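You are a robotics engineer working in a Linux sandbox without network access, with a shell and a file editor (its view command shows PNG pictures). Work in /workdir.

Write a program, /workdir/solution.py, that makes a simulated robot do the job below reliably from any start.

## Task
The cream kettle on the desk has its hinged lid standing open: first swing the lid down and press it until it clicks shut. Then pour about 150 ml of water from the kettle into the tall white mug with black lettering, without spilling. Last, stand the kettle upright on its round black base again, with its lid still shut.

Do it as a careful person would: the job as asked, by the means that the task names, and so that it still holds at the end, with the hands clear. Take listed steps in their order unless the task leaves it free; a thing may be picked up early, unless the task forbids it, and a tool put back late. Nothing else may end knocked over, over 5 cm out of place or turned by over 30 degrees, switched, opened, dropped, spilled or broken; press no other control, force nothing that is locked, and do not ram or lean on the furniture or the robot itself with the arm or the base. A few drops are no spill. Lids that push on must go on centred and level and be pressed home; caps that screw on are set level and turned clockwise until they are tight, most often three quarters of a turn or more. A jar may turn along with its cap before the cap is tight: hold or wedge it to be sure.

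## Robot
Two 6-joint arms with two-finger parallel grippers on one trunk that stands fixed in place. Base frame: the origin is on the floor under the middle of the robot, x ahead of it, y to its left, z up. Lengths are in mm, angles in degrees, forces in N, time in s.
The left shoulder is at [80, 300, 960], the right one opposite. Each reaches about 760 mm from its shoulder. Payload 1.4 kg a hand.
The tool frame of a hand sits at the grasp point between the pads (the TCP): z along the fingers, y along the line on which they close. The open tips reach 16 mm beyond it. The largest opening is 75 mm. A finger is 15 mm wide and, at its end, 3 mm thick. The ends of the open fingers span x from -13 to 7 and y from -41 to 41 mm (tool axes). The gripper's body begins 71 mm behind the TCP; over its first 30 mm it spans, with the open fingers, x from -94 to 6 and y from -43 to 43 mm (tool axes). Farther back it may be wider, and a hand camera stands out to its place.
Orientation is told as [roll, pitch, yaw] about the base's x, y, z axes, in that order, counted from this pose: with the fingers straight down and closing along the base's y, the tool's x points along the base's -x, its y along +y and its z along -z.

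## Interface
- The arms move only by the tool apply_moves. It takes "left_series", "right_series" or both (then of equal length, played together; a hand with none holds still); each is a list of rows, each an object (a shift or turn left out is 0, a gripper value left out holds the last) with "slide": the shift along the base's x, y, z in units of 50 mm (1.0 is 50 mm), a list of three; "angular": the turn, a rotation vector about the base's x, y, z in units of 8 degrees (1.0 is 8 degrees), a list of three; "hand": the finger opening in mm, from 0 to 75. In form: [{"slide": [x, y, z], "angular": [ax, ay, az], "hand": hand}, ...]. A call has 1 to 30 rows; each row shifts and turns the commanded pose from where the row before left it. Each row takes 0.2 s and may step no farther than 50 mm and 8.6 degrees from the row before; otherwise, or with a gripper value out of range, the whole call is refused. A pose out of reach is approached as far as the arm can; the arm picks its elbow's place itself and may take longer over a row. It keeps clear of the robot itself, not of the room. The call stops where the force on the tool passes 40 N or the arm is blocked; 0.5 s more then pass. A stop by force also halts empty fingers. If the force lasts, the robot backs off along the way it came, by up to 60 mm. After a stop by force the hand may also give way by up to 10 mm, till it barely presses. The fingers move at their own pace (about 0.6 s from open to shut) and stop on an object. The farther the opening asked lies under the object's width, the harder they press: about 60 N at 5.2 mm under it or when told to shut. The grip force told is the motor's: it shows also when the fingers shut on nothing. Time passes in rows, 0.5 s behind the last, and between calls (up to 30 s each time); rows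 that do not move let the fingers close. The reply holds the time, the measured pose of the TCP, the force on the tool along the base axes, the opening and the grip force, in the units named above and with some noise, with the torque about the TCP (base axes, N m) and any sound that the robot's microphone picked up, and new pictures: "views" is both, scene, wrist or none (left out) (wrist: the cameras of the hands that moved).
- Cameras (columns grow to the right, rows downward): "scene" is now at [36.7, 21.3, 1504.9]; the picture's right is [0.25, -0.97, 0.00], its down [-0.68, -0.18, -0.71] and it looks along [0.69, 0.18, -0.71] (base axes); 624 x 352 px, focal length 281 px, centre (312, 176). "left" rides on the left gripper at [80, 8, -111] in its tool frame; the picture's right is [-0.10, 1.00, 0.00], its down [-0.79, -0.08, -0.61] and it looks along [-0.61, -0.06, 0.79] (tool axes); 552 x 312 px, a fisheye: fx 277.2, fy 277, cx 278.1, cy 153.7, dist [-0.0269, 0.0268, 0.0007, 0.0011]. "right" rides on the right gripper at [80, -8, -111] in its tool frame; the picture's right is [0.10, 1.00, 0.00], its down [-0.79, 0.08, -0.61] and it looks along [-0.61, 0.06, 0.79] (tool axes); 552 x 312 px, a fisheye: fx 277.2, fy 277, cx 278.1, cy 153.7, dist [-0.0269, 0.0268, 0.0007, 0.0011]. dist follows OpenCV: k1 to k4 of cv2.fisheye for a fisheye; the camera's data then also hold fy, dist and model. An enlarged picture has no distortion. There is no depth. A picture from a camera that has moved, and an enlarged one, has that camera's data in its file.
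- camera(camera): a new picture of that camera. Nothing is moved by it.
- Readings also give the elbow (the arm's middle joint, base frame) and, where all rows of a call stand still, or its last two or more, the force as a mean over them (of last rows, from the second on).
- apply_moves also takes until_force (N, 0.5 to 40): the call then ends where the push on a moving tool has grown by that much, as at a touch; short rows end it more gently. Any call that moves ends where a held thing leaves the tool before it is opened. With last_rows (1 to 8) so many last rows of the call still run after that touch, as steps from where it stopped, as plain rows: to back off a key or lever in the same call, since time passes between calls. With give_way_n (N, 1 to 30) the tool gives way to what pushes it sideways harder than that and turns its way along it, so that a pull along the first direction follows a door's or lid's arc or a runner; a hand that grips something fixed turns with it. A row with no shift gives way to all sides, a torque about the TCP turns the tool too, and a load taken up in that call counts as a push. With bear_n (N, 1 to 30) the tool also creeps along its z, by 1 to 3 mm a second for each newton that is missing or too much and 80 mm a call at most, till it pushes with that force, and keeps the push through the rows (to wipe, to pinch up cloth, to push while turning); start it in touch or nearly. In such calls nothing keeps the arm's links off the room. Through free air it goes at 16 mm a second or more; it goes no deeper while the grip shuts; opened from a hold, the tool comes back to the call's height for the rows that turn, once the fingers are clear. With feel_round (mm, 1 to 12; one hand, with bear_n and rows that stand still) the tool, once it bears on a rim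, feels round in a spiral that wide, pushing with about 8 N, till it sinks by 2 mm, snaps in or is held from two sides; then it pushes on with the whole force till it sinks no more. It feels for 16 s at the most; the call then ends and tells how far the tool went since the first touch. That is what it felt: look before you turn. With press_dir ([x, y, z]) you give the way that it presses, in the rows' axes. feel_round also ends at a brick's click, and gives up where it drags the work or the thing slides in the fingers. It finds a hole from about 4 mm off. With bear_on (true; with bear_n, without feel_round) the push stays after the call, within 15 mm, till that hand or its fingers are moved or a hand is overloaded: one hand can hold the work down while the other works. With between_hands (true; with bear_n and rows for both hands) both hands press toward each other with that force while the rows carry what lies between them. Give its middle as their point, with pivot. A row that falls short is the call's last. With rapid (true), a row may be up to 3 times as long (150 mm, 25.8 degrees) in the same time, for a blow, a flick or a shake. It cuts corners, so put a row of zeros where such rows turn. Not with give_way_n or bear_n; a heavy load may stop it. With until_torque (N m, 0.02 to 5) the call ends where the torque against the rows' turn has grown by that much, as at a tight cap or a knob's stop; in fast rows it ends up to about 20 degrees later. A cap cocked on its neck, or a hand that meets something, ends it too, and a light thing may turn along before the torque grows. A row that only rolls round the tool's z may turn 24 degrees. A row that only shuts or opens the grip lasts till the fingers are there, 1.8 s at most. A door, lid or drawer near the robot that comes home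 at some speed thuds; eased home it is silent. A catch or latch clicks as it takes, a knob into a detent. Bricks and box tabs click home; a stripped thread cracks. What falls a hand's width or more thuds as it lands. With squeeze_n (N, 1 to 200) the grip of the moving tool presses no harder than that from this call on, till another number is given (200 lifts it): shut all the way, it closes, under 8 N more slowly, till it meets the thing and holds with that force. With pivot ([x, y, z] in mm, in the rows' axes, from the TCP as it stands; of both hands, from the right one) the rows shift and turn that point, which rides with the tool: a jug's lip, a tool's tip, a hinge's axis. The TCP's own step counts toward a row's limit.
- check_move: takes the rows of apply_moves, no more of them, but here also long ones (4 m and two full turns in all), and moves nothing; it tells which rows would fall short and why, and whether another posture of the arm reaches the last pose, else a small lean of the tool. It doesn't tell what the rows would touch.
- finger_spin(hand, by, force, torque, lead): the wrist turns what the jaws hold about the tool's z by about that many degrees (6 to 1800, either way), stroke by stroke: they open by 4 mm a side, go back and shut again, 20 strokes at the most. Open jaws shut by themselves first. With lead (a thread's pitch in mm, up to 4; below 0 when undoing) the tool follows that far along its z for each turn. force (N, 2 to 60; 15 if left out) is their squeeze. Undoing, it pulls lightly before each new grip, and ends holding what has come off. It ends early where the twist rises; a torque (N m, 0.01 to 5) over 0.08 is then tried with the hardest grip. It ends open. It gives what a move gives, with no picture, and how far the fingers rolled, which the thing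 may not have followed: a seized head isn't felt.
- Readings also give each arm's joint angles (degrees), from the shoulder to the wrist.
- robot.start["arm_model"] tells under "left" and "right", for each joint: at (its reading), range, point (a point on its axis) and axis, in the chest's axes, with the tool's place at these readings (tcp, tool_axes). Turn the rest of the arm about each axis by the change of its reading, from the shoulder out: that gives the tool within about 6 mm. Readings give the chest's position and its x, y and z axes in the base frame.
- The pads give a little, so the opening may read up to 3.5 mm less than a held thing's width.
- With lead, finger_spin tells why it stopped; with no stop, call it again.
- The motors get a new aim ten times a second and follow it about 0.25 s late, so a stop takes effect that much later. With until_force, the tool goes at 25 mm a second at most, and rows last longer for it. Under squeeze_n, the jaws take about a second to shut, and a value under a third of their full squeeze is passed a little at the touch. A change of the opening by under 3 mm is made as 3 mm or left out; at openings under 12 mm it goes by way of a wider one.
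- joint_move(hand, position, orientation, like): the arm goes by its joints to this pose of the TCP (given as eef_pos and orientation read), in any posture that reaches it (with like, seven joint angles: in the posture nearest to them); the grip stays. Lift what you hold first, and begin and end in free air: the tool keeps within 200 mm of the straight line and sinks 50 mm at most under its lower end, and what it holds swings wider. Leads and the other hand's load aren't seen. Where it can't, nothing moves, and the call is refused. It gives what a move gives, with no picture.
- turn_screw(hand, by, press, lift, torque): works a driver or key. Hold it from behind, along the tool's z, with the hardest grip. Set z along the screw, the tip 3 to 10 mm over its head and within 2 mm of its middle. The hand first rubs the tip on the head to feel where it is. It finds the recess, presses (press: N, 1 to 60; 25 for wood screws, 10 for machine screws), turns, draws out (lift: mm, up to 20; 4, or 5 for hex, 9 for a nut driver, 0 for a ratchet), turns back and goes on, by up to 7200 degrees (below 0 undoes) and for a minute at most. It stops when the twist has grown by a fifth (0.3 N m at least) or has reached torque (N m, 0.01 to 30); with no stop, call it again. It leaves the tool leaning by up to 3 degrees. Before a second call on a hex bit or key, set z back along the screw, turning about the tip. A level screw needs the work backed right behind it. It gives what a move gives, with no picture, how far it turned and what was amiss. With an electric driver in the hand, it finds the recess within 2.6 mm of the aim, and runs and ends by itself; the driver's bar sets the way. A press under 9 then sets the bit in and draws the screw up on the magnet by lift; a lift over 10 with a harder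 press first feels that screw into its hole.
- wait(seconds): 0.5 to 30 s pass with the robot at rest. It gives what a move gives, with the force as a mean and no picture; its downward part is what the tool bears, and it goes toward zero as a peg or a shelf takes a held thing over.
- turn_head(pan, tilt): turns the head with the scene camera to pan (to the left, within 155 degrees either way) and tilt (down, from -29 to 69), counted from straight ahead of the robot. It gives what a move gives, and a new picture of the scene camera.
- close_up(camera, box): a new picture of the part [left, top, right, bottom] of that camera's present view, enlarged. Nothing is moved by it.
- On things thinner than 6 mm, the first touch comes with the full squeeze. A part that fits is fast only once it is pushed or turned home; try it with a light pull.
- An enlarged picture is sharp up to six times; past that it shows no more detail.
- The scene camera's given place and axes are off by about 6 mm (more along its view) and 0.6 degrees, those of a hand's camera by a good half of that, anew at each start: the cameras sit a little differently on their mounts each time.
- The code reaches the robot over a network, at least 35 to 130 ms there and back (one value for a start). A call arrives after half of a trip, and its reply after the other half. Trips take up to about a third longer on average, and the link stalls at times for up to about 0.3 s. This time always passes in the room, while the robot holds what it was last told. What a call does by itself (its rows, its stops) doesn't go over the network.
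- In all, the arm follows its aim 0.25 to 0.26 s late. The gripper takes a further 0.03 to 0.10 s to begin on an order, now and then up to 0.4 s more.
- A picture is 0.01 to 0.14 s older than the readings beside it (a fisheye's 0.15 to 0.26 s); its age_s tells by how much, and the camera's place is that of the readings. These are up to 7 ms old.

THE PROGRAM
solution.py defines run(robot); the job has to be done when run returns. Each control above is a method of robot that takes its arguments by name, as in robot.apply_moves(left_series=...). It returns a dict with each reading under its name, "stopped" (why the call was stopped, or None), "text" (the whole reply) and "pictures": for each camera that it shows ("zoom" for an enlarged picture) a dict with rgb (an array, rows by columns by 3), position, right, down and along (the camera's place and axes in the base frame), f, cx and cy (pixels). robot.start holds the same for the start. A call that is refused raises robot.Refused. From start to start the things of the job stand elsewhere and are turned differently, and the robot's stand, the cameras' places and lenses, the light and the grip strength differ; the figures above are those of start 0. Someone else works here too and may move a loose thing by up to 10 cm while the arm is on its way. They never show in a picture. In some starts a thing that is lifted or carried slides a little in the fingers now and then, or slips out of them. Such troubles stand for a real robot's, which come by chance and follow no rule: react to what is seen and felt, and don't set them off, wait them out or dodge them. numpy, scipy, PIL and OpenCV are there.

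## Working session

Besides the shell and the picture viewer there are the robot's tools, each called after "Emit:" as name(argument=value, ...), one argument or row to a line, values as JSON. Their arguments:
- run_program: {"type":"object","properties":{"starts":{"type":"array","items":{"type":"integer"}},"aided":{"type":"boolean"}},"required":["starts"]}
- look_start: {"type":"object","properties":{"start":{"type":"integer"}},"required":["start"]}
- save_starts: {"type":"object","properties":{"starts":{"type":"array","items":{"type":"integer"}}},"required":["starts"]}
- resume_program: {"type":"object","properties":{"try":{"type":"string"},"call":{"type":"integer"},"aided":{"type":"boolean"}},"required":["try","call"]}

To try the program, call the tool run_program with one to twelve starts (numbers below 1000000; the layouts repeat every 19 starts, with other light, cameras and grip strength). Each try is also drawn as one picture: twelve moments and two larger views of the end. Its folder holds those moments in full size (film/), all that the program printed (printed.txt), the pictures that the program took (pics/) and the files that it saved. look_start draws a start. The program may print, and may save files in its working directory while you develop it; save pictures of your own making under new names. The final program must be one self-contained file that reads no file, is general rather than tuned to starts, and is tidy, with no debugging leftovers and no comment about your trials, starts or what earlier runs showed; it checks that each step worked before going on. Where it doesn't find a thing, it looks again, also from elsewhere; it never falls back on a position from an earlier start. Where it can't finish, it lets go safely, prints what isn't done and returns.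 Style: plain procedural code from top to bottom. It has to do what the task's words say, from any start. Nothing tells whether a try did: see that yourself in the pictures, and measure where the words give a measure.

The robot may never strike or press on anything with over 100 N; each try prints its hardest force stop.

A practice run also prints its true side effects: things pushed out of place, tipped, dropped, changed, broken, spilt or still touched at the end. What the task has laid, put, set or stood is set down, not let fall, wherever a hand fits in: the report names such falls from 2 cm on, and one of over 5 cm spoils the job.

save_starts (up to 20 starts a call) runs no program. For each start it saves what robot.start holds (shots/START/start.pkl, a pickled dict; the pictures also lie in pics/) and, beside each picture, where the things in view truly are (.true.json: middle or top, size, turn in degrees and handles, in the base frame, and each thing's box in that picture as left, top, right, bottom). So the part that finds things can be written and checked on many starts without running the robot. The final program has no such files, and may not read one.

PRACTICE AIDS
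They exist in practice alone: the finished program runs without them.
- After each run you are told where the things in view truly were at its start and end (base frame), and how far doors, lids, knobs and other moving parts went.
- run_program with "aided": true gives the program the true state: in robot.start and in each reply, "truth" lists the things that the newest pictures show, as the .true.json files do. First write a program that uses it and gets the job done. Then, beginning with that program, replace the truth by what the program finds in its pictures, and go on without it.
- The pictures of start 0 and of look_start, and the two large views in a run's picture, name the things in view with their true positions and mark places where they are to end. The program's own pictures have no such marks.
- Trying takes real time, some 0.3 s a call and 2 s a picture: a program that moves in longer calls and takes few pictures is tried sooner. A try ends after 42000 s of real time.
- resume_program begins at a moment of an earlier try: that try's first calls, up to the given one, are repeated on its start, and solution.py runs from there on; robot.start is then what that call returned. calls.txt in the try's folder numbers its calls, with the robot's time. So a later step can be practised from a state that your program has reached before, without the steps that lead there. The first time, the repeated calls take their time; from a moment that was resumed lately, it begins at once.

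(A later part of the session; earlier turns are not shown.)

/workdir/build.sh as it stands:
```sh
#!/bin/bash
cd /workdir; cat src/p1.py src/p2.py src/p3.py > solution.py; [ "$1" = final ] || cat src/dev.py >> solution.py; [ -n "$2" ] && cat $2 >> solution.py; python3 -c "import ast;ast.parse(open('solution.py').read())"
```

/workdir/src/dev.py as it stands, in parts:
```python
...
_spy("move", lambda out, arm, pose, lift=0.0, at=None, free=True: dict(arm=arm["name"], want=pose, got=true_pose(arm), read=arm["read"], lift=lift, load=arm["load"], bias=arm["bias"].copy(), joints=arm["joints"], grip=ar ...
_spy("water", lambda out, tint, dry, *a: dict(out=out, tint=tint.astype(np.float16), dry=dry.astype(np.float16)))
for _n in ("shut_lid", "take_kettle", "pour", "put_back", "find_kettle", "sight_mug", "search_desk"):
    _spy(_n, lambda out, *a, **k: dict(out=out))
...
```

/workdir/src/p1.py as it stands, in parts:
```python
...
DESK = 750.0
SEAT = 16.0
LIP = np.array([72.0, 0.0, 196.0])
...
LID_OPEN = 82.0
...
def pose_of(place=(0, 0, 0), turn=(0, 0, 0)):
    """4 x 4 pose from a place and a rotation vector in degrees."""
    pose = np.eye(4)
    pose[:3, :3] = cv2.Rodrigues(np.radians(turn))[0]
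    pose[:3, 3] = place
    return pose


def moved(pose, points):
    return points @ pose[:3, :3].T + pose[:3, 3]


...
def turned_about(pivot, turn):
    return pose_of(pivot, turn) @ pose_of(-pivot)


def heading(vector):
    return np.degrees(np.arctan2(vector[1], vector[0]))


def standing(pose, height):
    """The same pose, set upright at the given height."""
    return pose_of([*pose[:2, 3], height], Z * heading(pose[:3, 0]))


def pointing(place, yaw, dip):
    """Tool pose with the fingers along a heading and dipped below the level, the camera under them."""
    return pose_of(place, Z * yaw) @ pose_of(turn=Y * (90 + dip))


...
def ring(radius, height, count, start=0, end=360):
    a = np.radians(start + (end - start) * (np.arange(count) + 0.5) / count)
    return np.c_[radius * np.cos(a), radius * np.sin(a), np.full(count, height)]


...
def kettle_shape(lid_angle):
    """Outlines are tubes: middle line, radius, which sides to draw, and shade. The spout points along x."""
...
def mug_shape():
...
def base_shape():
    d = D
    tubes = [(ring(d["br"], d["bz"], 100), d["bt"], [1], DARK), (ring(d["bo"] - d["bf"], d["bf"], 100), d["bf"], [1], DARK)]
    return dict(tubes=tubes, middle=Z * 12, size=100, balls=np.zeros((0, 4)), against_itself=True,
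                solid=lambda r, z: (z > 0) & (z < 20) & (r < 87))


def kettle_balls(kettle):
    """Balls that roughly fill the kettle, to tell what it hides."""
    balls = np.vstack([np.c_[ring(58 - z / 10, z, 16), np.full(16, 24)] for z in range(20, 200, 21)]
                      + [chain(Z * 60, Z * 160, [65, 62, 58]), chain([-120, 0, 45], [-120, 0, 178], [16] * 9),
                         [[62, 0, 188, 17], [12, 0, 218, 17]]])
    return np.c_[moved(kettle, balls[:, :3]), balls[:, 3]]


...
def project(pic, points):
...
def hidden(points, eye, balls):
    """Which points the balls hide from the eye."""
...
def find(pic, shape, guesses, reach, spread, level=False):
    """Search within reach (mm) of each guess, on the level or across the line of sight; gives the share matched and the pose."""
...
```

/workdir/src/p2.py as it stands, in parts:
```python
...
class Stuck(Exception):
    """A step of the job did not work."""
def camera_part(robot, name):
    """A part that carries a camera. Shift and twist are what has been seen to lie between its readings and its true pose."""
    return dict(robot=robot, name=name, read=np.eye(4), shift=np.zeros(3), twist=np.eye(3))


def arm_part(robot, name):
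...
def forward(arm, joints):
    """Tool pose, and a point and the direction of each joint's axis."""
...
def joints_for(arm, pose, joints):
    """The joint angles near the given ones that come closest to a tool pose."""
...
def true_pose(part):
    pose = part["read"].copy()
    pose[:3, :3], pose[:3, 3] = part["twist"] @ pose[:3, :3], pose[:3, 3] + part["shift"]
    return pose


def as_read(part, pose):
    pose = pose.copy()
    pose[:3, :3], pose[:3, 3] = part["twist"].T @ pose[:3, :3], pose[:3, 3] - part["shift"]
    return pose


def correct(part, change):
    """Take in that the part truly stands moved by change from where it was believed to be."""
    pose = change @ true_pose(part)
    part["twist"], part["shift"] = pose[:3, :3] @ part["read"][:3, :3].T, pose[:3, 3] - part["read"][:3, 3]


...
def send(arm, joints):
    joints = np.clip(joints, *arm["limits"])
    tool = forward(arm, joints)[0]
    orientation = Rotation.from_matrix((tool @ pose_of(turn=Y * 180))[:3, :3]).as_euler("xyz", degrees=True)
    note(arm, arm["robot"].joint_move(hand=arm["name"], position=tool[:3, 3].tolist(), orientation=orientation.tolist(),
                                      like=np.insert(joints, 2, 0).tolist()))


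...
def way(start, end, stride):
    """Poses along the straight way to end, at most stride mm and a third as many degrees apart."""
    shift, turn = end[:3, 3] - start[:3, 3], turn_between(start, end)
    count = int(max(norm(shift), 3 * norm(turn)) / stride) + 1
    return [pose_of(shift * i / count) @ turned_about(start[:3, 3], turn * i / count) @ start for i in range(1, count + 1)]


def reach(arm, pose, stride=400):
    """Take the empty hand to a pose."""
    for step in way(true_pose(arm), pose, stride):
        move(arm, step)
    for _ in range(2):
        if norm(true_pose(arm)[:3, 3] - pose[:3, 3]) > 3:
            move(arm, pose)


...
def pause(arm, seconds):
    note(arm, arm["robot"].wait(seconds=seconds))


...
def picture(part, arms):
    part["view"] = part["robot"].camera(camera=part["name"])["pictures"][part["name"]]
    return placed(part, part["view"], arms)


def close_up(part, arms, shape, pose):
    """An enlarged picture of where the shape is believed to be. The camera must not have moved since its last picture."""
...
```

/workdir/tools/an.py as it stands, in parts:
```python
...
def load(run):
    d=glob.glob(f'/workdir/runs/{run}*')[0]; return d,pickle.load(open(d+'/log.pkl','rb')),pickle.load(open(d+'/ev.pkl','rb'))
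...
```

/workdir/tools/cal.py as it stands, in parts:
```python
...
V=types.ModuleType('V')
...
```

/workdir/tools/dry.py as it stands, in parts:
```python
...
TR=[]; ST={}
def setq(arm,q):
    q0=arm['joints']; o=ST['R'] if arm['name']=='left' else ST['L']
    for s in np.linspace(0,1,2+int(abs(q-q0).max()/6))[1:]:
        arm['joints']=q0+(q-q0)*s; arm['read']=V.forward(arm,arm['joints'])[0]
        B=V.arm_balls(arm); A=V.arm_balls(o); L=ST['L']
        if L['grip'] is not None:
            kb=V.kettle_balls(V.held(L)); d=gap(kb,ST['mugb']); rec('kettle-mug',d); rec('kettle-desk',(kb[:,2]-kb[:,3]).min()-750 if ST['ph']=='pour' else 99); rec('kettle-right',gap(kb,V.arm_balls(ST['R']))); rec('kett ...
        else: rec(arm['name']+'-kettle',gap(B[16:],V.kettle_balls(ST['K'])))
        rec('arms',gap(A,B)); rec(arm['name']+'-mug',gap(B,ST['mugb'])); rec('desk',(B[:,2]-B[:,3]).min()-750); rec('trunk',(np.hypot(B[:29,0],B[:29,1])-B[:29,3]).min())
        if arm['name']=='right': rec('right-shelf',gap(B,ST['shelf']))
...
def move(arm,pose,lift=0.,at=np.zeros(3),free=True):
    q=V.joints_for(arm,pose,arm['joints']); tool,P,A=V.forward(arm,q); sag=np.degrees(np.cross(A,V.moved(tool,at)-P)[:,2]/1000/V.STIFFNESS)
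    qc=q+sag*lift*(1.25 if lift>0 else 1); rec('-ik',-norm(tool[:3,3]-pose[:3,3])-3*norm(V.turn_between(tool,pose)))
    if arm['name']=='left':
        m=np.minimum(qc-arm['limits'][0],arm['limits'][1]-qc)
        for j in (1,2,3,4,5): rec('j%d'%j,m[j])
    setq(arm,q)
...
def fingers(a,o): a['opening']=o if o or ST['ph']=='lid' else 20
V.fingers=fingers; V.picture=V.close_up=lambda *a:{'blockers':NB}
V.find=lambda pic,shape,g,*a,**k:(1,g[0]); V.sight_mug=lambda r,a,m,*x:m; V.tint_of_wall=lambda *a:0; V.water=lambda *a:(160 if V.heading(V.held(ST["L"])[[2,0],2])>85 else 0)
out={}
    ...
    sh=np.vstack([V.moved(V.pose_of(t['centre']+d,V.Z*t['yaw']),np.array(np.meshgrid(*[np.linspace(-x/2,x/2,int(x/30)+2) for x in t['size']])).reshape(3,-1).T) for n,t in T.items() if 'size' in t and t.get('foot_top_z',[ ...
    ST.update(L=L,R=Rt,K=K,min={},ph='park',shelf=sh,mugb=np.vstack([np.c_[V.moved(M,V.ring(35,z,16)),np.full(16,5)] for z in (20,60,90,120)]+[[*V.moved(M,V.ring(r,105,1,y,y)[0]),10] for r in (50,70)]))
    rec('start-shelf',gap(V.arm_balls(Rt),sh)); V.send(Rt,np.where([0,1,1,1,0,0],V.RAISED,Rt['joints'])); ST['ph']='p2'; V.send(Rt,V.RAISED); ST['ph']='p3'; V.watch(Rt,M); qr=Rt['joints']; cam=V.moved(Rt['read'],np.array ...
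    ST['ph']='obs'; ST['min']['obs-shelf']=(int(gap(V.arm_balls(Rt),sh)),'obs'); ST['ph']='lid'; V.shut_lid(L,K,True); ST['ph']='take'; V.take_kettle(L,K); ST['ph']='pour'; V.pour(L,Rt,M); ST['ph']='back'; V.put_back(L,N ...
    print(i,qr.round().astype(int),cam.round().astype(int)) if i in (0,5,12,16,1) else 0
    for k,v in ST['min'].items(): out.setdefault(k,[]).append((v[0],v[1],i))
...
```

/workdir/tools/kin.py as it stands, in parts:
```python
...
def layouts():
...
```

```bash
cd /workdir && cp -r src src_025 && cat > src/p3.py <<'EOF'


ON_DESK = [30, 30, 7, 0.7, 0.7, 8]     # how far a thing may lie from its guess (mm, degrees): seen from the head,
FROM_HAND = [15, 15, 15, 4, 4, 4]      # seen from a hand or held in one,
AGAIN = [8, 8, 8, 1.5, 1.5, 1.5]       # and when it has been seen just before
MATCHED = 0.3                          # the least share of an outline that must be seen

RAISED = np.array([22, -12, 85, 58, 60, -90.0])       # joint angles of the right arm: out of the head's view,
WATCHING = np.array([6, 16, 66, 52, 52, -109.0])      # and with its camera looking down and to the left
RIGHT_EYE = np.array([80.0, -8.0, -111.0])


def search_desk(head, arms, shapes, height, yaws, what):
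    """Find a thing that stands on the desk, in any of its shapes. Gives that shape's index and the pose as the head sees it."""
    for pan, tilt in ((0, 48), (15, 42), (-15, 54)):
        head["robot"].turn_head(pan=pan, tilt=tilt)
        pic = picture(head, arms)
        guesses = [pose_of([x, y, height], Z * yaw) for x in (450, 700) for y in (-250, 0, 250) for yaw in yaws]
        pose = max((find(pic, shape, guesses, 150, ON_DESK, level=True) for shape in shapes), key=lambda fit: fit[0])[1]
        pic = close_up(head, arms, shapes[0], pose)
        guesses = [standing(pose, height) @ pose_of(turn=Z * yaw / 8) for yaw in yaws]
        fits = [find(pic, shape, guesses, 20, ON_DESK, level=True) for shape in shapes]
        best = int(np.argmax([fit[0] for fit in fits]))
        if fits[best][0] > MATCHED:
            return best, fits[best][1]
    raise Stuck(f"the {what} was not found")


def find_kettle(head, arms):
    """Gives the kettle's pose and whether its lid stands open."""
    shapes = [kettle_shape(0), kettle_shape(LID_OPEN)]
    is_open, seen = search_desk(head, arms, shapes, DESK + SEAT, range(-180, 180, 45), "kettle")
    return pose_of(moved(seen, Z * 100) * [1, 1, 0] + Z * (DESK + SEAT), Z * heading(seen[:3, 0])), bool(is_open)


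def sight_kettle(left, kettle, shape, view, reach_mm, spread):
    """Look from a pose in the kettle's frame. The hand is set true by the kettle standing upright; gives where that stands."""
    for aside in (0, 25, -25):
        reach(left, kettle @ view @ pose_of([0, aside, -abs(aside)]))
        pause(left, 0.7)
        matched, seen = find(picture(left, [left]), shape, [kettle], reach_mm, spread, level=True)
        if matched > MATCHED:
            correct(left, kettle @ inv(seen))
            back = pose_of(left["shift"] * [-1, -1, 0])
            correct(left, back)
            return back @ kettle
    raise Stuck("the left hand's camera did not find the kettle")


def sight_upright(right, left, shape, pose, reach_mm):
    """Find the mug or the base from the right hand, which is set true by it standing upright on the desk. None if it is not seen."""
    behind_kettle = lambda pic: dict(pic, blockers=np.vstack([pic["blockers"], kettle_balls(held(left))]))
    seen = find(behind_kettle(picture(right, [right, left])), shape, [pose], reach_mm, FROM_HAND, level=True)[1]
    matched, seen = find(behind_kettle(close_up(right, [right, left], shape, seen)), shape, [seen], 8, FROM_HAND)
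    if matched < MATCHED:
        return None
    level = turned_about(true_pose(right)[:3, 3], np.degrees(np.cross(seen[:3, 2], Z)))
    place = moved(level, seen[:3, 3])
    correct(right, pose_of(Z * (DESK - place[2])) @ level)
    return pose_of([*place[:2], DESK], Z * heading(pose[:3, 0]))


def watch(right, left, shape, pose, viewpoint, turn, what):
    """Hold the right hand's camera at a viewpoint counted from the mug or the base. Gives where that thing stands."""
    for aside in (0, 0, -50, 50, 0):
        tool = pose_of(turn=Z * turn) @ forward(right, WATCHING)[0]
        tool[:3, 3] += pose[:3, 3] + viewpoint + X * aside - moved(tool, RIGHT_EYE)
        send(right, joints_for(right, tool, WATCHING))
        pause(right, 1.5)
        seen = sight_upright(right, left, shape, pose, 140)
        if seen is not None:
            if apart(seen, pose) < 45:
                return seen
            pose = seen
    raise Stuck(f"the right hand's camera did not find the {what}")


def sight_held(right, left, reach_mm, spread):
    """Where the right hand's camera sees the kettle in the left hand."""
    for reach_mm, spread in ((reach_mm, spread), (80, FROM_HAND)):
        matched, seen = find(picture(right, [right, left]), kettle_shape(0), [held(left)], reach_mm, spread)
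        if matched > MATCHED:
            return seen
    raise Stuck("the right hand's camera did not find the kettle")


def carry_and_sight(right, left, kettle, reach_mm, spread):
    carry(left, kettle)
    pause(left, 0.6)
    correct(left, sight_held(right, left, reach_mm, spread) @ inv(held(left)))


# ---------------------------------------------------------------- the lid

FINGERTIP = np.array([5.0, 0.0, 16.0])


def shut_lid(left, kettle, is_open):
    """Sweep the lid over from behind with the shut fingers, then press harder and harder beside its knob till it clicks."""
    yaw = heading(kettle[:3, 3] - left["points"][0]) - heading(kettle[:3, 0]) + 4
    tip_at = lambda place, dip: pointing(place, yaw, dip) @ pose_of(-FINGERTIP)
    fingers(left, 0)
    view = tip_at(moved(pose_of(Z * 230, Z * yaw), -X * 150), 55)
    kettle = sight_kettle(left, kettle, kettle_shape(LID_OPEN * is_open), view, 120, FROM_HAND)
    left["clicked"] = False
    if is_open:
        reach(left, kettle @ tip_at([-125, 45, 265], 30))
        reach(left, kettle @ tip_at([10, 27, 265], 30), stride=30)
    for dip in (55, 50, 45, 40, 35, 30):
        if joints_for(left, as_read(left, kettle @ tip_at([20, 27, 225], dip)), left["joints"])[2] > 35:
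            break
    reach(left, kettle @ tip_at([20, 27, 235], dip))
    reach(left, kettle @ tip_at([20, 27, 212], dip))
    for force in range(3, 55, 3):
        if left["clicked"]:
            break
        move(left, kettle @ tip_at([20, 27, 203], dip), lift=-force, at=FINGERTIP, free=False)
    move(left, kettle @ tip_at([20, 27, 212], dip), free=False)
    reach(left, kettle @ tip_at([10, 35, 255], 30))
    reach(left, kettle @ tip_at([-90, 130, 260], 30))
    if not left["clicked"]:
        raise Stuck("the lid did not click")
    return kettle


# ---------------------------------------------------------------- holding the kettle

GRIP = pointing([-126, -26, 105], -90, 12)
HOVER = 95.0


def bear(left, kettle, share=1.0, free=True):
    """Move the held kettle to a pose, the arm bearing that share of its weight."""
    if left["opening"] < 10:
        raise Stuck("the kettle slipped out of the fingers")
    tipped = norm(kettle[:2, 2])
    move(left, kettle @ left["grip"], share * left["load"], moved(inv(left["grip"]), np.array([10 * tipped, 0, 80 + 15 * tipped])), free)


def held(left):
    return true_pose(left) @ inv(left["grip"])


def carry(left, kettle, stride=60):
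    for step in way(held(left) @ pose_of(LIP), kettle @ pose_of(LIP), stride):
        bear(left, step @ pose_of(-LIP))


def take_kettle(left, kettle):
    """Grip the handle from the side and lift the kettle straight off its base. Gives where it stood."""
    shape = kettle_shape(0)
    fingers(left, 44)
    kettle = sight_kettle(left, kettle, shape, pointing([-130, 150, 150], -90, 35), 120, FROM_HAND)
    kettle = sight_kettle(left, kettle, shape, pose_of([0, 75, 10]) @ GRIP, 25, AGAIN)
    reach(left, kettle @ GRIP, stride=30)
    fingers(left, 0)
    if not 15 < left["opening"] < 28:
        raise Stuck("the fingers did not close on the handle")
    left["grip"], left["load"] = inv(kettle) @ true_pose(left), 10.0
    bear(left, kettle, 0.5, free=False)
    lift_off(left, kettle)
    return kettle


def lift_off(left, seat):
    """Raise the kettle from where it stands, learning its weight on the first centimetres."""
    for _ in range(10):
        bear(left, pose_of(Z * 25) @ seat)
        if held(left)[2, 3] > seat[2, 3] + 17:
            break
    for height in (50, HOVER):
        bear(left, pose_of(Z * height) @ seat)


def set_down(left, seat):
    for height in (20, 8):
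        bear(left, pose_of(Z * height) @ seat)
    for share in (0.85, 0.5, 0.0):
        bear(left, seat, share, free=False)


def let_go(left):
    """Open the fingers and draw the hand back and up."""
    left["grip"] = None
    start = true_pose(left)
    move(left, start, free=False)
    fingers(left, 44)
    reach(left, start @ pose_of(-Z * 80), stride=30)
    reach(left, pose_of(Z * 60) @ start @ pose_of(-Z * 200))


# ---------------------------------------------------------------- pouring

WANTED = 150.0
MUG_RADIUS, MUG_FLOOR, MUG_RIM = 35.0, 7.0, 125.0
ML_PER_MM = 4.07
POURING = np.array([25, 30, 90, -30, 30, 60.0])       # joint angles of the left arm


def tint_of_wall(pic, mug, kettle):
    """Blue against red on the mug's far inner wall, by height (rows, half a millimetre each) and angle; masked where hidden."""
    far = heading(mug[:3, 3] - pic["position"])
    points = mug[:3, 3] + ring(MUG_RADIUS, 0, 40, far - 45, far + 45) + np.arange(0, 100, 0.5)[:, None, None] * Z
    pixels = project(pic, points).astype(np.float32)
    rgb = cv2.remap(cv2.GaussianBlur(pic["rgb"].astype(np.float32), (0, 0), 1.0), pixels, None, cv2.INTER_LINEAR) + 3
    covered = hidden(points[::10], pic["position"], kettle_balls(kettle)).repeat(10, axis=0)
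    return np.ma.masked_array(np.log(rgb[..., 2] / rgb[..., 0]), covered)


def water(tint):
    """Millilitres in the mug: water is bluer than the dry wall above it."""
    step = sum(tint[i:i - 12] - tint[i + 7:len(tint) + i - 5] for i in range(6)) / 6
    step = np.ma.median(step, axis=1).filled(0) * (step.count(axis=1) > 8)
    step[:30] = 0
    if step.max() < 0.04:
        return 0.0
    return (step.argmax() / 2 + 3 - MUG_FLOOR) * ML_PER_MM


def over_mug(mug, tilt):
    """The kettle's pose at a tilt: its lip comes down to the mug as its body swings up out of the way."""
    back, high = (np.interp(tilt, [43, 52, 60], steps) for steps in ([35, 20, 12], [110, 62, 32]))
    return mug @ pose_of([-back, 0, MUG_RIM + high], Y * tilt) @ pose_of(-LIP)


def beside_mug(mug):
    return pose_of(mug[:3, 3] + Y * 235, Z * 28) @ over_mug(np.eye(4), 40)


def facing(left, mug):
    """The mug's pose, turned to the way of pouring: with the kettle as far to the left as the arm is at ease with."""
    for yaw in range(-5, 35, 5):
        mug = pose_of(mug[:3, 3], Z * yaw)
        first, last = (joints_for(left, over_mug(mug, tilt) @ GRIP, POURING) for tilt in (43, 86))
        if first[4] > 20 and last[2] > 25:
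            break
    return mug


def tilt_of(kettle):
    return np.degrees(np.arccos(kettle[2, 2]))


def fill(left, right, mug):
    """Tip the kettle degree by degree with its lip kept over the mug, till the mug holds enough. Gives how much that is."""
    look = lambda: water(tint_of_wall(close_up(right, [right, left], mug_shape(), mug), mug, held(left)))
    tilt, amount = 57.0, look()
    for _ in range(3):
        gain = 0.0
        while amount + 0.3 * gain < WANTED - 2 and tilt < 98:
            tilt += 2.0 if amount == 0 else 1.0 if gain < 10 else 0.0
            bear(left, over_mug(mug, tilt))
            seen = sight_held(right, left, 10, AGAIN)
            correct(left, pose_of(moved(seen, LIP) - moved(held(left), LIP)))
            now = look()
            amount, gain = now, now - amount
        bear(left, over_mug(mug, tilt - 12))
        pause(left, 3)
        amount = look()
        if amount > WANTED - 15:
            break
        tilt -= 3
    return amount


def pour(left, right, things):
    carry(left, beside_mug(things["mug"]))
    mug = things["mug"] = facing(left, watch(right, left, mug_shape(), things["mug"], [35, -158, 457], 0, "mug"))
    try:
        for tilt, reach_mm in ((43, 50), (50, 20), (57, 15)):
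            carry_and_sight(right, left, over_mug(mug, tilt), reach_mm, FROM_HAND)
            if tilt == 43:
                seen = sight_upright(right, left, mug_shape(), mug, 140)
                if seen is None or apart(seen, mug) > 15:
                    raise Stuck("the mug is no longer where it was")
                mug = seen
        carry(left, over_mug(mug, 57))
        return fill(left, right, mug)
    finally:
        for tilt in (60, 52, 43):
            if tilt < tilt_of(held(left)):
                carry(left, over_mug(mug, tilt))
        carry(left, beside_mug(mug))


# ---------------------------------------------------------------- putting it back

def put_back(left, right, things):
    """Lower the kettle onto its base under the right hand's camera, and let go once it is seen to stand there."""
    shape, on_base = base_shape(), pose_of(Z * SEAT)
    things["base"] = watch(right, left, shape, things["base"], [-120, -330, 440], -15, "base")
    carry_and_sight(right, left, pose_of(Z * HOVER) @ on_base @ things["base"], 50, FROM_HAND)
    base = sight_upright(right, left, shape, things["base"], 140)
    if base is None or apart(base, things["base"]) > 15:
        raise Stuck("the base is no longer where it was")
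    seat = on_base @ base
    for height, spread in ((60, FROM_HAND), (35, AGAIN), (22, AGAIN)):
        carry_and_sight(right, left, pose_of(Z * height) @ seat, 20, spread)
    set_down(left, seat)
    seen = sight_held(right, left, 15, FROM_HAND)
    if tilt_of(seen) > 4 or apart(seen, seat) > 14:
        lift_off(left, standing(held(left), DESK + SEAT))
        raise Stuck("the kettle did not come to stand on its base")
    let_go(left)


def run(robot):
    head, left, right = camera_part(robot, "scene"), arm_part(robot, "left"), arm_part(robot, "right")
    arms, things = [left, right], {}
    todo = dict(lid="shutting the lid", pour="pouring 150 ml into the mug", base="standing the kettle on its base")
    for attempts_left in range(5, -1, -1):
        try:
            if left["grip"] is None:
                send(right, np.where([0, 1, 1, 1, 0, 0], RAISED, right["joints"]))
                send(right, RAISED)
                kettle, is_open = find_kettle(head, arms)
                things["mug"] = standing(search_desk(head, arms, [mug_shape()], DESK, [0], "mug")[1], DESK)
                if is_open or "lid" in todo:
                    kettle = shut_lid(left, kettle, is_open)
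                    todo.pop("lid", None)
                kettle = take_kettle(left, kettle)
                things.setdefault("base", standing(kettle, DESK))
            if "pour" in todo and attempts_left > 1:
                amount = pour(left, right, things)
                print(f"The mug holds about {amount:.0f} ml.")
                del todo["pour"]
            put_back(left, right, things)
            find_kettle(head, arms)
            del todo["base"]
            break
        except (Stuck, robot.Refused) as trouble:
            print(f"Trouble: {trouble}.")
            if left["grip"] is None or left["opening"] < 10:
                let_go(left)
    if todo:
        print("Not done:", ", ".join(todo.values()))
EOF
python3 - <<'EOF'
import re
p='/workdir/src/p1.py'; s=open(p).read()
s=s.replace('''def standing(pose, height):''','''def apart(pose, other):
    return norm(pose[:3, 3] - other[:3, 3])


def standing(pose, height):''')
open(p,'w').write(s)
p='/workdir/src/p2.py'; s=open(p).read()
s=s.replace("if norm(true_pose(arm)[:3, 3] - pose[:3, 3]) > 3:","if apart(true_pose(arm), pose) > 3:")
open(p,'w').write(s)
p='/workdir/src/dev.py'; s=open(p).read()
s=s.replace('''lambda out, tint, dry, *a: dict(out=out, tint=tint.astype(np.float16), dry=dry.astype(np.float16))''','''lambda out, tint, *a: dict(out=out, tint=tint.astype(np.float16))''').replace('"sight_mug"','"sight_upright", "watch"')
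open(p,'w').write(s)
p='/workdir/tools/dry.py'; s=open(p).read()
s=s.replace("V.sight_mug=lambda r,a,m,*x:m;","V.sight_upright=lambda r,l,s,m,*x:m;")
s=s.replace("""ST['ph']='p3'; V.watch(Rt,M); qr=Rt['joints']; cam=V.moved(Rt['read'],np.array([80,-8,-111]))-M[:3,3]""","""qr=Rt['joints']; cam=qr""")
s=s.replace("V.pour(L,Rt,M); ST['ph']='back'; V.put_back(L,None,None,K)","th=dict(mug=M,base=V.standing(K,750)); V.pour(L,Rt,th); ST['ph']='back'; V.put_back(L,Rt,th)")
s=s.replace("""V.water=lambda *a:(160 if V.heading(V.held(ST["L"])[[2,0],2])>85 else 0)""","""V.water=lambda *a:(ST.__setitem__('w',max(ST['w'],160*(V.tilt_of(V.held(ST["L"]))>85))),ST['w'])[1]""").replace("ST.update(L=L,","ST.update(w=0,L=L,")
s=s.replace("    print(i,qr.round()","    0 and print(i,qr.round()")
open(p,'w').write(s)
EOF
cd tools && time python3 dry.py
```

```text
Traceback (most recent call last):
  File "/workdir/tools/dry.py", line 41, in <module>
    ST['ph']='obs'; ST['min']['obs-shelf']=(int(gap(V.arm_balls(Rt),sh)),'obs'); ST['ph']='lid'; V.shut_lid(L,K,True); ST['ph']='take'; V.take_kettle(L,K); ST['ph']='pour'; th=dict(mug=M,base=V.standing(K,750)); V.pour(L,Rt,th); ST['ph']='back'; V.put_back(L,Rt,th)
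                                                                                                 ~~~~~~~~~~^^^^^^^^^^
  File "/workdir/src/p3.py", line 122, in shut_lid
    raise Stuck("the lid did not click")
V.Stuck: the lid did not click

real	0m0.931s
user	0m0.830s
sys	0m0.149s
```

```bash
cd /workdir/tools && python3 - <<'EOF'
from an import *
d,LOG,EV=load('025')
for e in EV:
    if e['f']=='water':
        t=e['tint'].astype(float)
        step=sum(t[i:i-12]-t[i+7:len(t)+i-5] for i in range(6))/6
        step=np.ma.median(step,axis=1).filled(0)*(step.count(axis=1)>8)
        print(e['n'],f"{e['out']:.0f} {V.water(t):.0f} max {step.max():.3f} at {step.argmax()} ; max30 {step[30:].max():.3f}")
EOF
```

```text
82 0 0 max 0.036 at 0 ; max30 0.005
85 0 0 max 0.059 at 0 ; max30 0.007
88 0 0 max 0.044 at 0 ; max30 0.004
91 0 0 max 0.055 at 0 ; max30 0.004
94 0 0 max 0.035 at 0 ; max30 0.002
97 0 0 max 0.015 at 0 ; max30 0.004
100 0 0 max 0.032 at 0 ; max30 0.004
103 0 0 max 0.042 at 0 ; max30 0.004
106 0 0 max 0.031 at 0 ; max30 0.002
109 0 0 max 0.045 at 0 ; max30 0.002
112 0 0 max 0.054 at 11 ; max30 0.011
115 0 0 max 0.083 at 17 ; max30 0.030
118 58 59 max 0.107 at 37 ; max30 0.107
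121 63 67 max 0.077 at 41 ; max30 0.077
124 83 88 max 0.135 at 51 ; max30 0.135
127 108 114 max 0.092 at 64 ; max30 0.092
130 114 122 max 0.099 at 68 ; max30 0.099
133 135 142 max 0.130 at 78 ; max30 0.130
138 139 147 max 0.126 at 80 ; max30 0.126
```

```bash
cd /workdir/tools && sed -i 's/^    setq(arm,q)$/    setq(arm,q); arm["clicked"]|=lift<-10/' dry.py && time python3 dry.py
```

```text
start-shelf [(-3, 'park', 18), (2, 'park', 16), (41, 'park', 2), (41, 'park', 3)]
right-kettle [(203, 'park', 16), (251, 'park', 7), (251, 'park', 8), (252, 'park', 17)]
arms [(35, 'pour', 1), (46, 'pour', 12), (46, 'pour', 13), (52, 'pour', 0)]
right-mug [(30, 'park', 16), (142, 'park', 8), (144, 'park', 10), (145, 'park', 18)]
desk [(32, 'take', 0), (32, 'take', 1), (32, 'take', 2), (32, 'take', 3)]
trunk [(157, 'pour', 16), (169, 'pour', 8), (170, 'pour', 9), (172, 'pour', 4)]
right-shelf [(-12, 'park', 18), (-11, 'park', 16), (34, 'park', 6), (35, 'park', 5)]
obs-shelf [(22, 'obs', 18), (53, 'obs', 16), (69, 'obs', 12), (69, 'obs', 13)]
-ik [(0, 'back', 0), (0, 'back', 1), (0, 'back', 2), (0, 'back', 3)]
j1 [(56, 'pour', 5), (57, 'pour', 12), (60, 'pour', 1), (60, 'pour', 13)]
j2 [(16, 'back', 16), (23, 'back', 0), (23, 'back', 3), (23, 'back', 5)]
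j3 [(13, 'back', 16), (16, 'back', 18), (19, 'back', 0), (19, 'back', 3)]
j4 [(9, 'pour', 17), (10, 'pour', 5), (10, 'pour', 6), (12, 'pour', 14)]
j5 [(28, 'pour', 3), (28, 'pour', 4), (28, 'pour', 9), (29, 'pour', 0)]
left-kettle [(3, 'take', 0), (3, 'take', 1), (3, 'take', 2), (3, 'take', 3)]
left-mug [(10, 'take', 17), (16, 'take', 5), (30, 'take', 6), (42, 'take', 8)]
kettle-mug [(10, 'pour', 4), (10, 'pour', 5), (10, 'pour', 8), (10, 'pour', 13)]
kettle-desk [(59, 'pour', 0), (59, 'pour', 1), (59, 'pour', 2), (59, 'pour', 3)]
kettle-right [(36, 'pour', 1), (43, 'pour', 12), (43, 'pour', 13), (45, 'pour', 0)]
kettle-shelf [(6, 'pour', 12), (14, 'pour', 13), (29, 'pour', 10), (30, 'pour', 1)]/workdir/src/p3.py:241: RuntimeWarning: invalid value encountered in arccos
  return np.degrees(np.arccos(kettle[2, 2]))

real	0m28.535s
user	0m24.518s
sys	0m4.112s
```

```bash
cd /workdir && python3 - <<'EOF'
p='/workdir/src/p3.py'; s=open(p).read()
s=s.replace("return np.degrees(np.arccos(kettle[2, 2]))","return heading([kettle[2, 2], norm(kettle[:2, 2])])")
s=s.replace('''def watch(right, left, shape, pose, viewpoint, turn, what):
    """Hold the right hand's camera at a viewpoint counted from the mug or the base. Gives where that thing stands."""
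    for aside in (0, 0, -50, 50, 0):
        tool = pose_of(turn=Z * turn) @ forward(right, WATCHING)[0]
        tool[:3, 3] += pose[:3, 3] + viewpoint + X * aside - moved(tool, RIGHT_EYE)
        send(right, joints_for(right, tool, WATCHING))
        pause(right, 1.5)
''','''def aim_camera(right, pose, what):
    """Hold the right hand's camera at its viewpoint for the mug or the base."""
    viewpoint, turn = VIEWPOINTS[what]
    tool = pose_of(turn=Z * turn) @ forward(right, WATCHING)[0]
    tool[:3, 3] += pose[:3, 3] + viewpoint - moved(tool, RIGHT_EYE)
    send(right, joints_for(right, tool, WATCHING))


def watch(right, left, shape, pose, what):
    """Follow the mug or the base with the right hand's camera till it is seen from its viewpoint. Gives where it stands."""
    for aside in (0, 0, -50, 50, 0):
        aim_camera(right, pose_of(X * aside) @ pose, what)
        pause(right, 1.5)
''')
s=s.replace('''RIGHT_EYE = np.array([80.0, -8.0, -111.0])
''','''RIGHT_EYE = np.array([80.0, -8.0, -111.0])
VIEWPOINTS = dict(mug=([35, -158, 457], 0), base=([-120, -330, 440], -15))    # the camera's place from the thing, and its turn
''')
s=s.replace('things["mug"], [35, -158, 457], 0, "mug")','things["mug"], "mug")').replace('things["base"], [-120, -330, 440], -15, "base")','things["base"], "base")')
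s=s.replace('''[0], "mug")[1], DESK)
''','''[0], "mug")[1], DESK)
                aim_camera(right, things["mug"], "mug")
''')
open(p,'w').write(s)
p='/workdir/tools/dry.py'; s=open(p).read()
s=s.replace("qr=Rt['joints']; cam=qr","ST['ph']='p3'; V.aim_camera(Rt,M,'mug'); qr=Rt['joints']; cam=qr; print(i,M[:2,3].round(),round(V.heading(V.facing(L,M)[:,0])),end='; ')")
open(p,'w').write(s)
EOF
cd tools; python3 dry.py | grep -E "^0|arms|kettle-|shelf"
```

```text
0 [ 540. -147.] -5; 1 [ 583. -180.] 15; 2 [ 539. -131.] -5; 3 [ 534. -161.] -5; 4 [ 500. -132.] -5; 5 [473. -57.] -5; 6 [514. -74.] -5; 7 [ 510. -103.] -5; 8 [481. -87.] -5; 9 [ 501. -146.] -5; 10 [ 522. -179.] -5; 11 [ 540. -151.] -5; 12 [ 599. -147.] 5; 13 [ 599. -139.] 5; 14 [ 530. -109.] -5; 15 [ 545. -148.] -5; 16 [471. -94.] -5; 17 [500. -59.] -5; 18 [487. -88.] -5; start-shelf [(-3, 'park', 18), (2, 'park', 16), (41, 'park', 2), (41, 'park', 3)]
arms [(35, 'pour', 1), (46, 'pour', 12), (46, 'pour', 13), (52, 'pour', 0)]
right-shelf [(-12, 'park', 18), (-11, 'park', 16), (34, 'park', 6), (35, 'park', 5)]
obs-shelf [(40, 'obs', 12), (45, 'obs', 13), (61, 'obs', 10), (68, 'obs', 18)]
kettle-mug [(10, 'pour', 4), (10, 'pour', 5), (10, 'pour', 8), (10, 'pour', 13)]
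kettle-desk [(59, 'pour', 0), (59, 'pour', 1), (59, 'pour', 2), (59, 'pour', 3)]
kettle-right [(36, 'pour', 1), (43, 'pour', 12), (43, 'pour', 13), (45, 'pour', 0)]
kettle-shelf [(6, 'pour', 12), (14, 'pour', 13), (29, 'pour', 10), (30, 'pour', 1)]
```

View /workdir/shots/12/pics/000_scene.png

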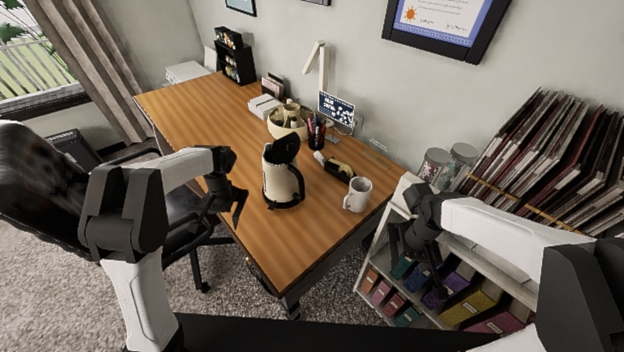

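```bash
cd /workdir/tools && cat > t10.py <<'EOF'
from cal import *
from kin import layouts
from numpy.linalg import norm,inv
class R: pass
T={}
for c in('scene','right'):
    for t in json.load(open(f'../shots/0/pics/000_{c}.true.json'))['things']: T[t['name']+str(t['centre'][:1])]=t
print([(t['name'],t['centre'],t['size'],t.get('foot_top_z')) for t in T.values() if 'size' in t and t.get('foot_top_z',[0])[0]>=899][:4])
gap=lambda A,B:(norm(A[:,None,:3]-B[:,:3],axis=2)-A[:,3:]-B[:,3]).min()
for i,(K,M,y) in enumerate(layouts()):
    if i not in (1,10,12,13,3): continue
    s=pickle.load(open(f'../shots/{i}/start.pkl','rb')); rb=R(); rb.start=s; L=V.arm_part(rb,'left')
    d=np.r_[K,766]-[615,120,766]
    sh=np.vstack([V.moved(V.pose_of(t['centre']+d,V.Z*t['yaw']),np.array(np.meshgrid(*[np.linspace(-x/2,x/2,int(x/15)+2) for x in t['size']])).reshape(3,-1).T) for n,t in T.items() if 'size' in t and t.get('foot_top_z',[0])[0]>=899]); sh=np.c_[sh,0*sh[:,0]]
    print(i,'mug-kettle',np.array(M)-K)
    for yaw in (-10,-5,0,5,10,15):
        m=V.pose_of([*M,750],V.Z*yaw)
        print('  ',yaw,[int(gap(V.kettle_balls(V.over_mug(m,t)),sh)) for t in (43,50,57,70,86)],'elbow',[int(V.joints_for(L,V.over_mug(m,t)@V.GRIP,V.POURING)[2]) for t in (43,57,70,86,95)],'j4',int(V.joints_for(L,V.over_mug(m,43)@V.GRIP,V.POURING)[4]))
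EOF
python3 t10.py
```

```text
[('word block', [453.0, -318.0, 957.0], [104.0, 36.0, 115.0], [900.0, 1015.0]), ('sequin jar', [516.0, -368.0, 983.0], [60.0, 60.0, 167.0], [900.0, 1067.0]), ('sealed sequin tube', [516.0, -368.0, 976.0], [50.0, 50.0, 145.0], [904.0, 1049.0]), ('sequin jar lid', [516.0, -368.0, 1062.0], [68.0, 68.0, 17.0], [1054.0, 1071.0])]
1 mug-kettle [ -67.5 -264.9]
   -10 [79, 74, 71, 70, 69] elbow [80, 66, 44, 10, 10] j4 25
   -5 [71, 67, 65, 64, 63] elbow [81, 69, 50, 10, 10] j4 32
   0 [63, 60, 59, 57, 56] elbow [81, 71, 54, 10, 10] j4 39
   5 [55, 52, 51, 50, 48] elbow [80, 71, 56, 17, 9] j4 46
   10 [46, 44, 42, 41, 40] elbow [77, 70, 57, 24, 10] j4 53
   15 [36, 35, 33, 32, 31] elbow [73, 68, 57, 31, 10] j4 59
3 mug-kettle [ -80.8 -281. ]
   -10 [68, 60, 55, 53, 51] elbow [97, 87, 72, 48, 13] j4 27
   -5 [60, 53, 50, 48, 47] elbow [97, 89, 76, 54, 33] j4 34
   0 [51, 46, 45, 43, 41] elbow [97, 90, 78, 58, 42] j4 41
   5 [43, 40, 38, 37, 35] elbow [95, 90, 79, 62, 48] j4 49
   10 [35, 33, 31, 30, 29] elbow [93, 89, 79, 64, 53] j4 56
   15 [27, 25, 23, 23, 20] elbow [89, 87, 79, 66, 57] j4 63
10 mug-kettle [ -92.8 -299.3]
   -10 [55, 47, 39, 35, 33] elbow [96, 86, 72, 47, 13] j4 30
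   -5 [48, 40, 33, 30, 29] elbow [96, 88, 75, 53, 32] j4 37
   0 [41, 33, 28, 27, 24] elbow [95, 88, 77, 57, 41] j4 44
   5 [33, 26, 22, 21, 20] elbow [93, 88, 78, 60, 47] j4 51
   10 [26, 19, 17, 15, 14] elbow [90, 87, 78, 63, 52] j4 58
   15 [18, 12, 10, 10, 8] elbow [86, 85, 77, 65, 56] j4 65
12 mug-kettle [ -51.7 -303.2]
   -10 [39, 36, 34, 33, 32] elbow [82, 68, 46, 10, 10] j4 21
   -5 [31, 29, 27, 26, 25] elbow [84, 72, 54, 10, 9] j4 28
   0 [23, 21, 19, 19, 16] elbow [85, 74, 58, 19, 9] j4 35
   5 [14, 12, 11, 9, 9] elbow [84, 75, 60, 25, 10] j4 42
   10 [5, 3, 2, 0, 0] elbow [82, 75, 62, 34, 10] j4 49
   15 [-2, -4, -7, -8, -9] elbow [79, 74, 62, 40, 22] j4 56
13 mug-kettle [ -51.5 -295.4]
   -10 [47, 44, 42, 41, 40] elbow [83, 69, 48, 9, 10] j4 20
   -5 [39, 36, 35, 34, 32] elbow [86, 74, 56, 8, 10] j4 27
   0 [31, 29, 26, 26, 24] elbow [87, 76, 60, 13, 9] j4 34
   5 [21, 20, 18, 17, 17] elbow [86, 77, 63, 31, 10] j4 41
   10 [12, 10, 9, 8, 7] elbow [84, 77, 64, 39, 10] j4 48
   15 [2, 2, 0, 0, -2] elbow [81, 76, 65, 43, 13] j4 55
```

```bash
cd /workdir && ./build.sh
```

```text
(no output)
```

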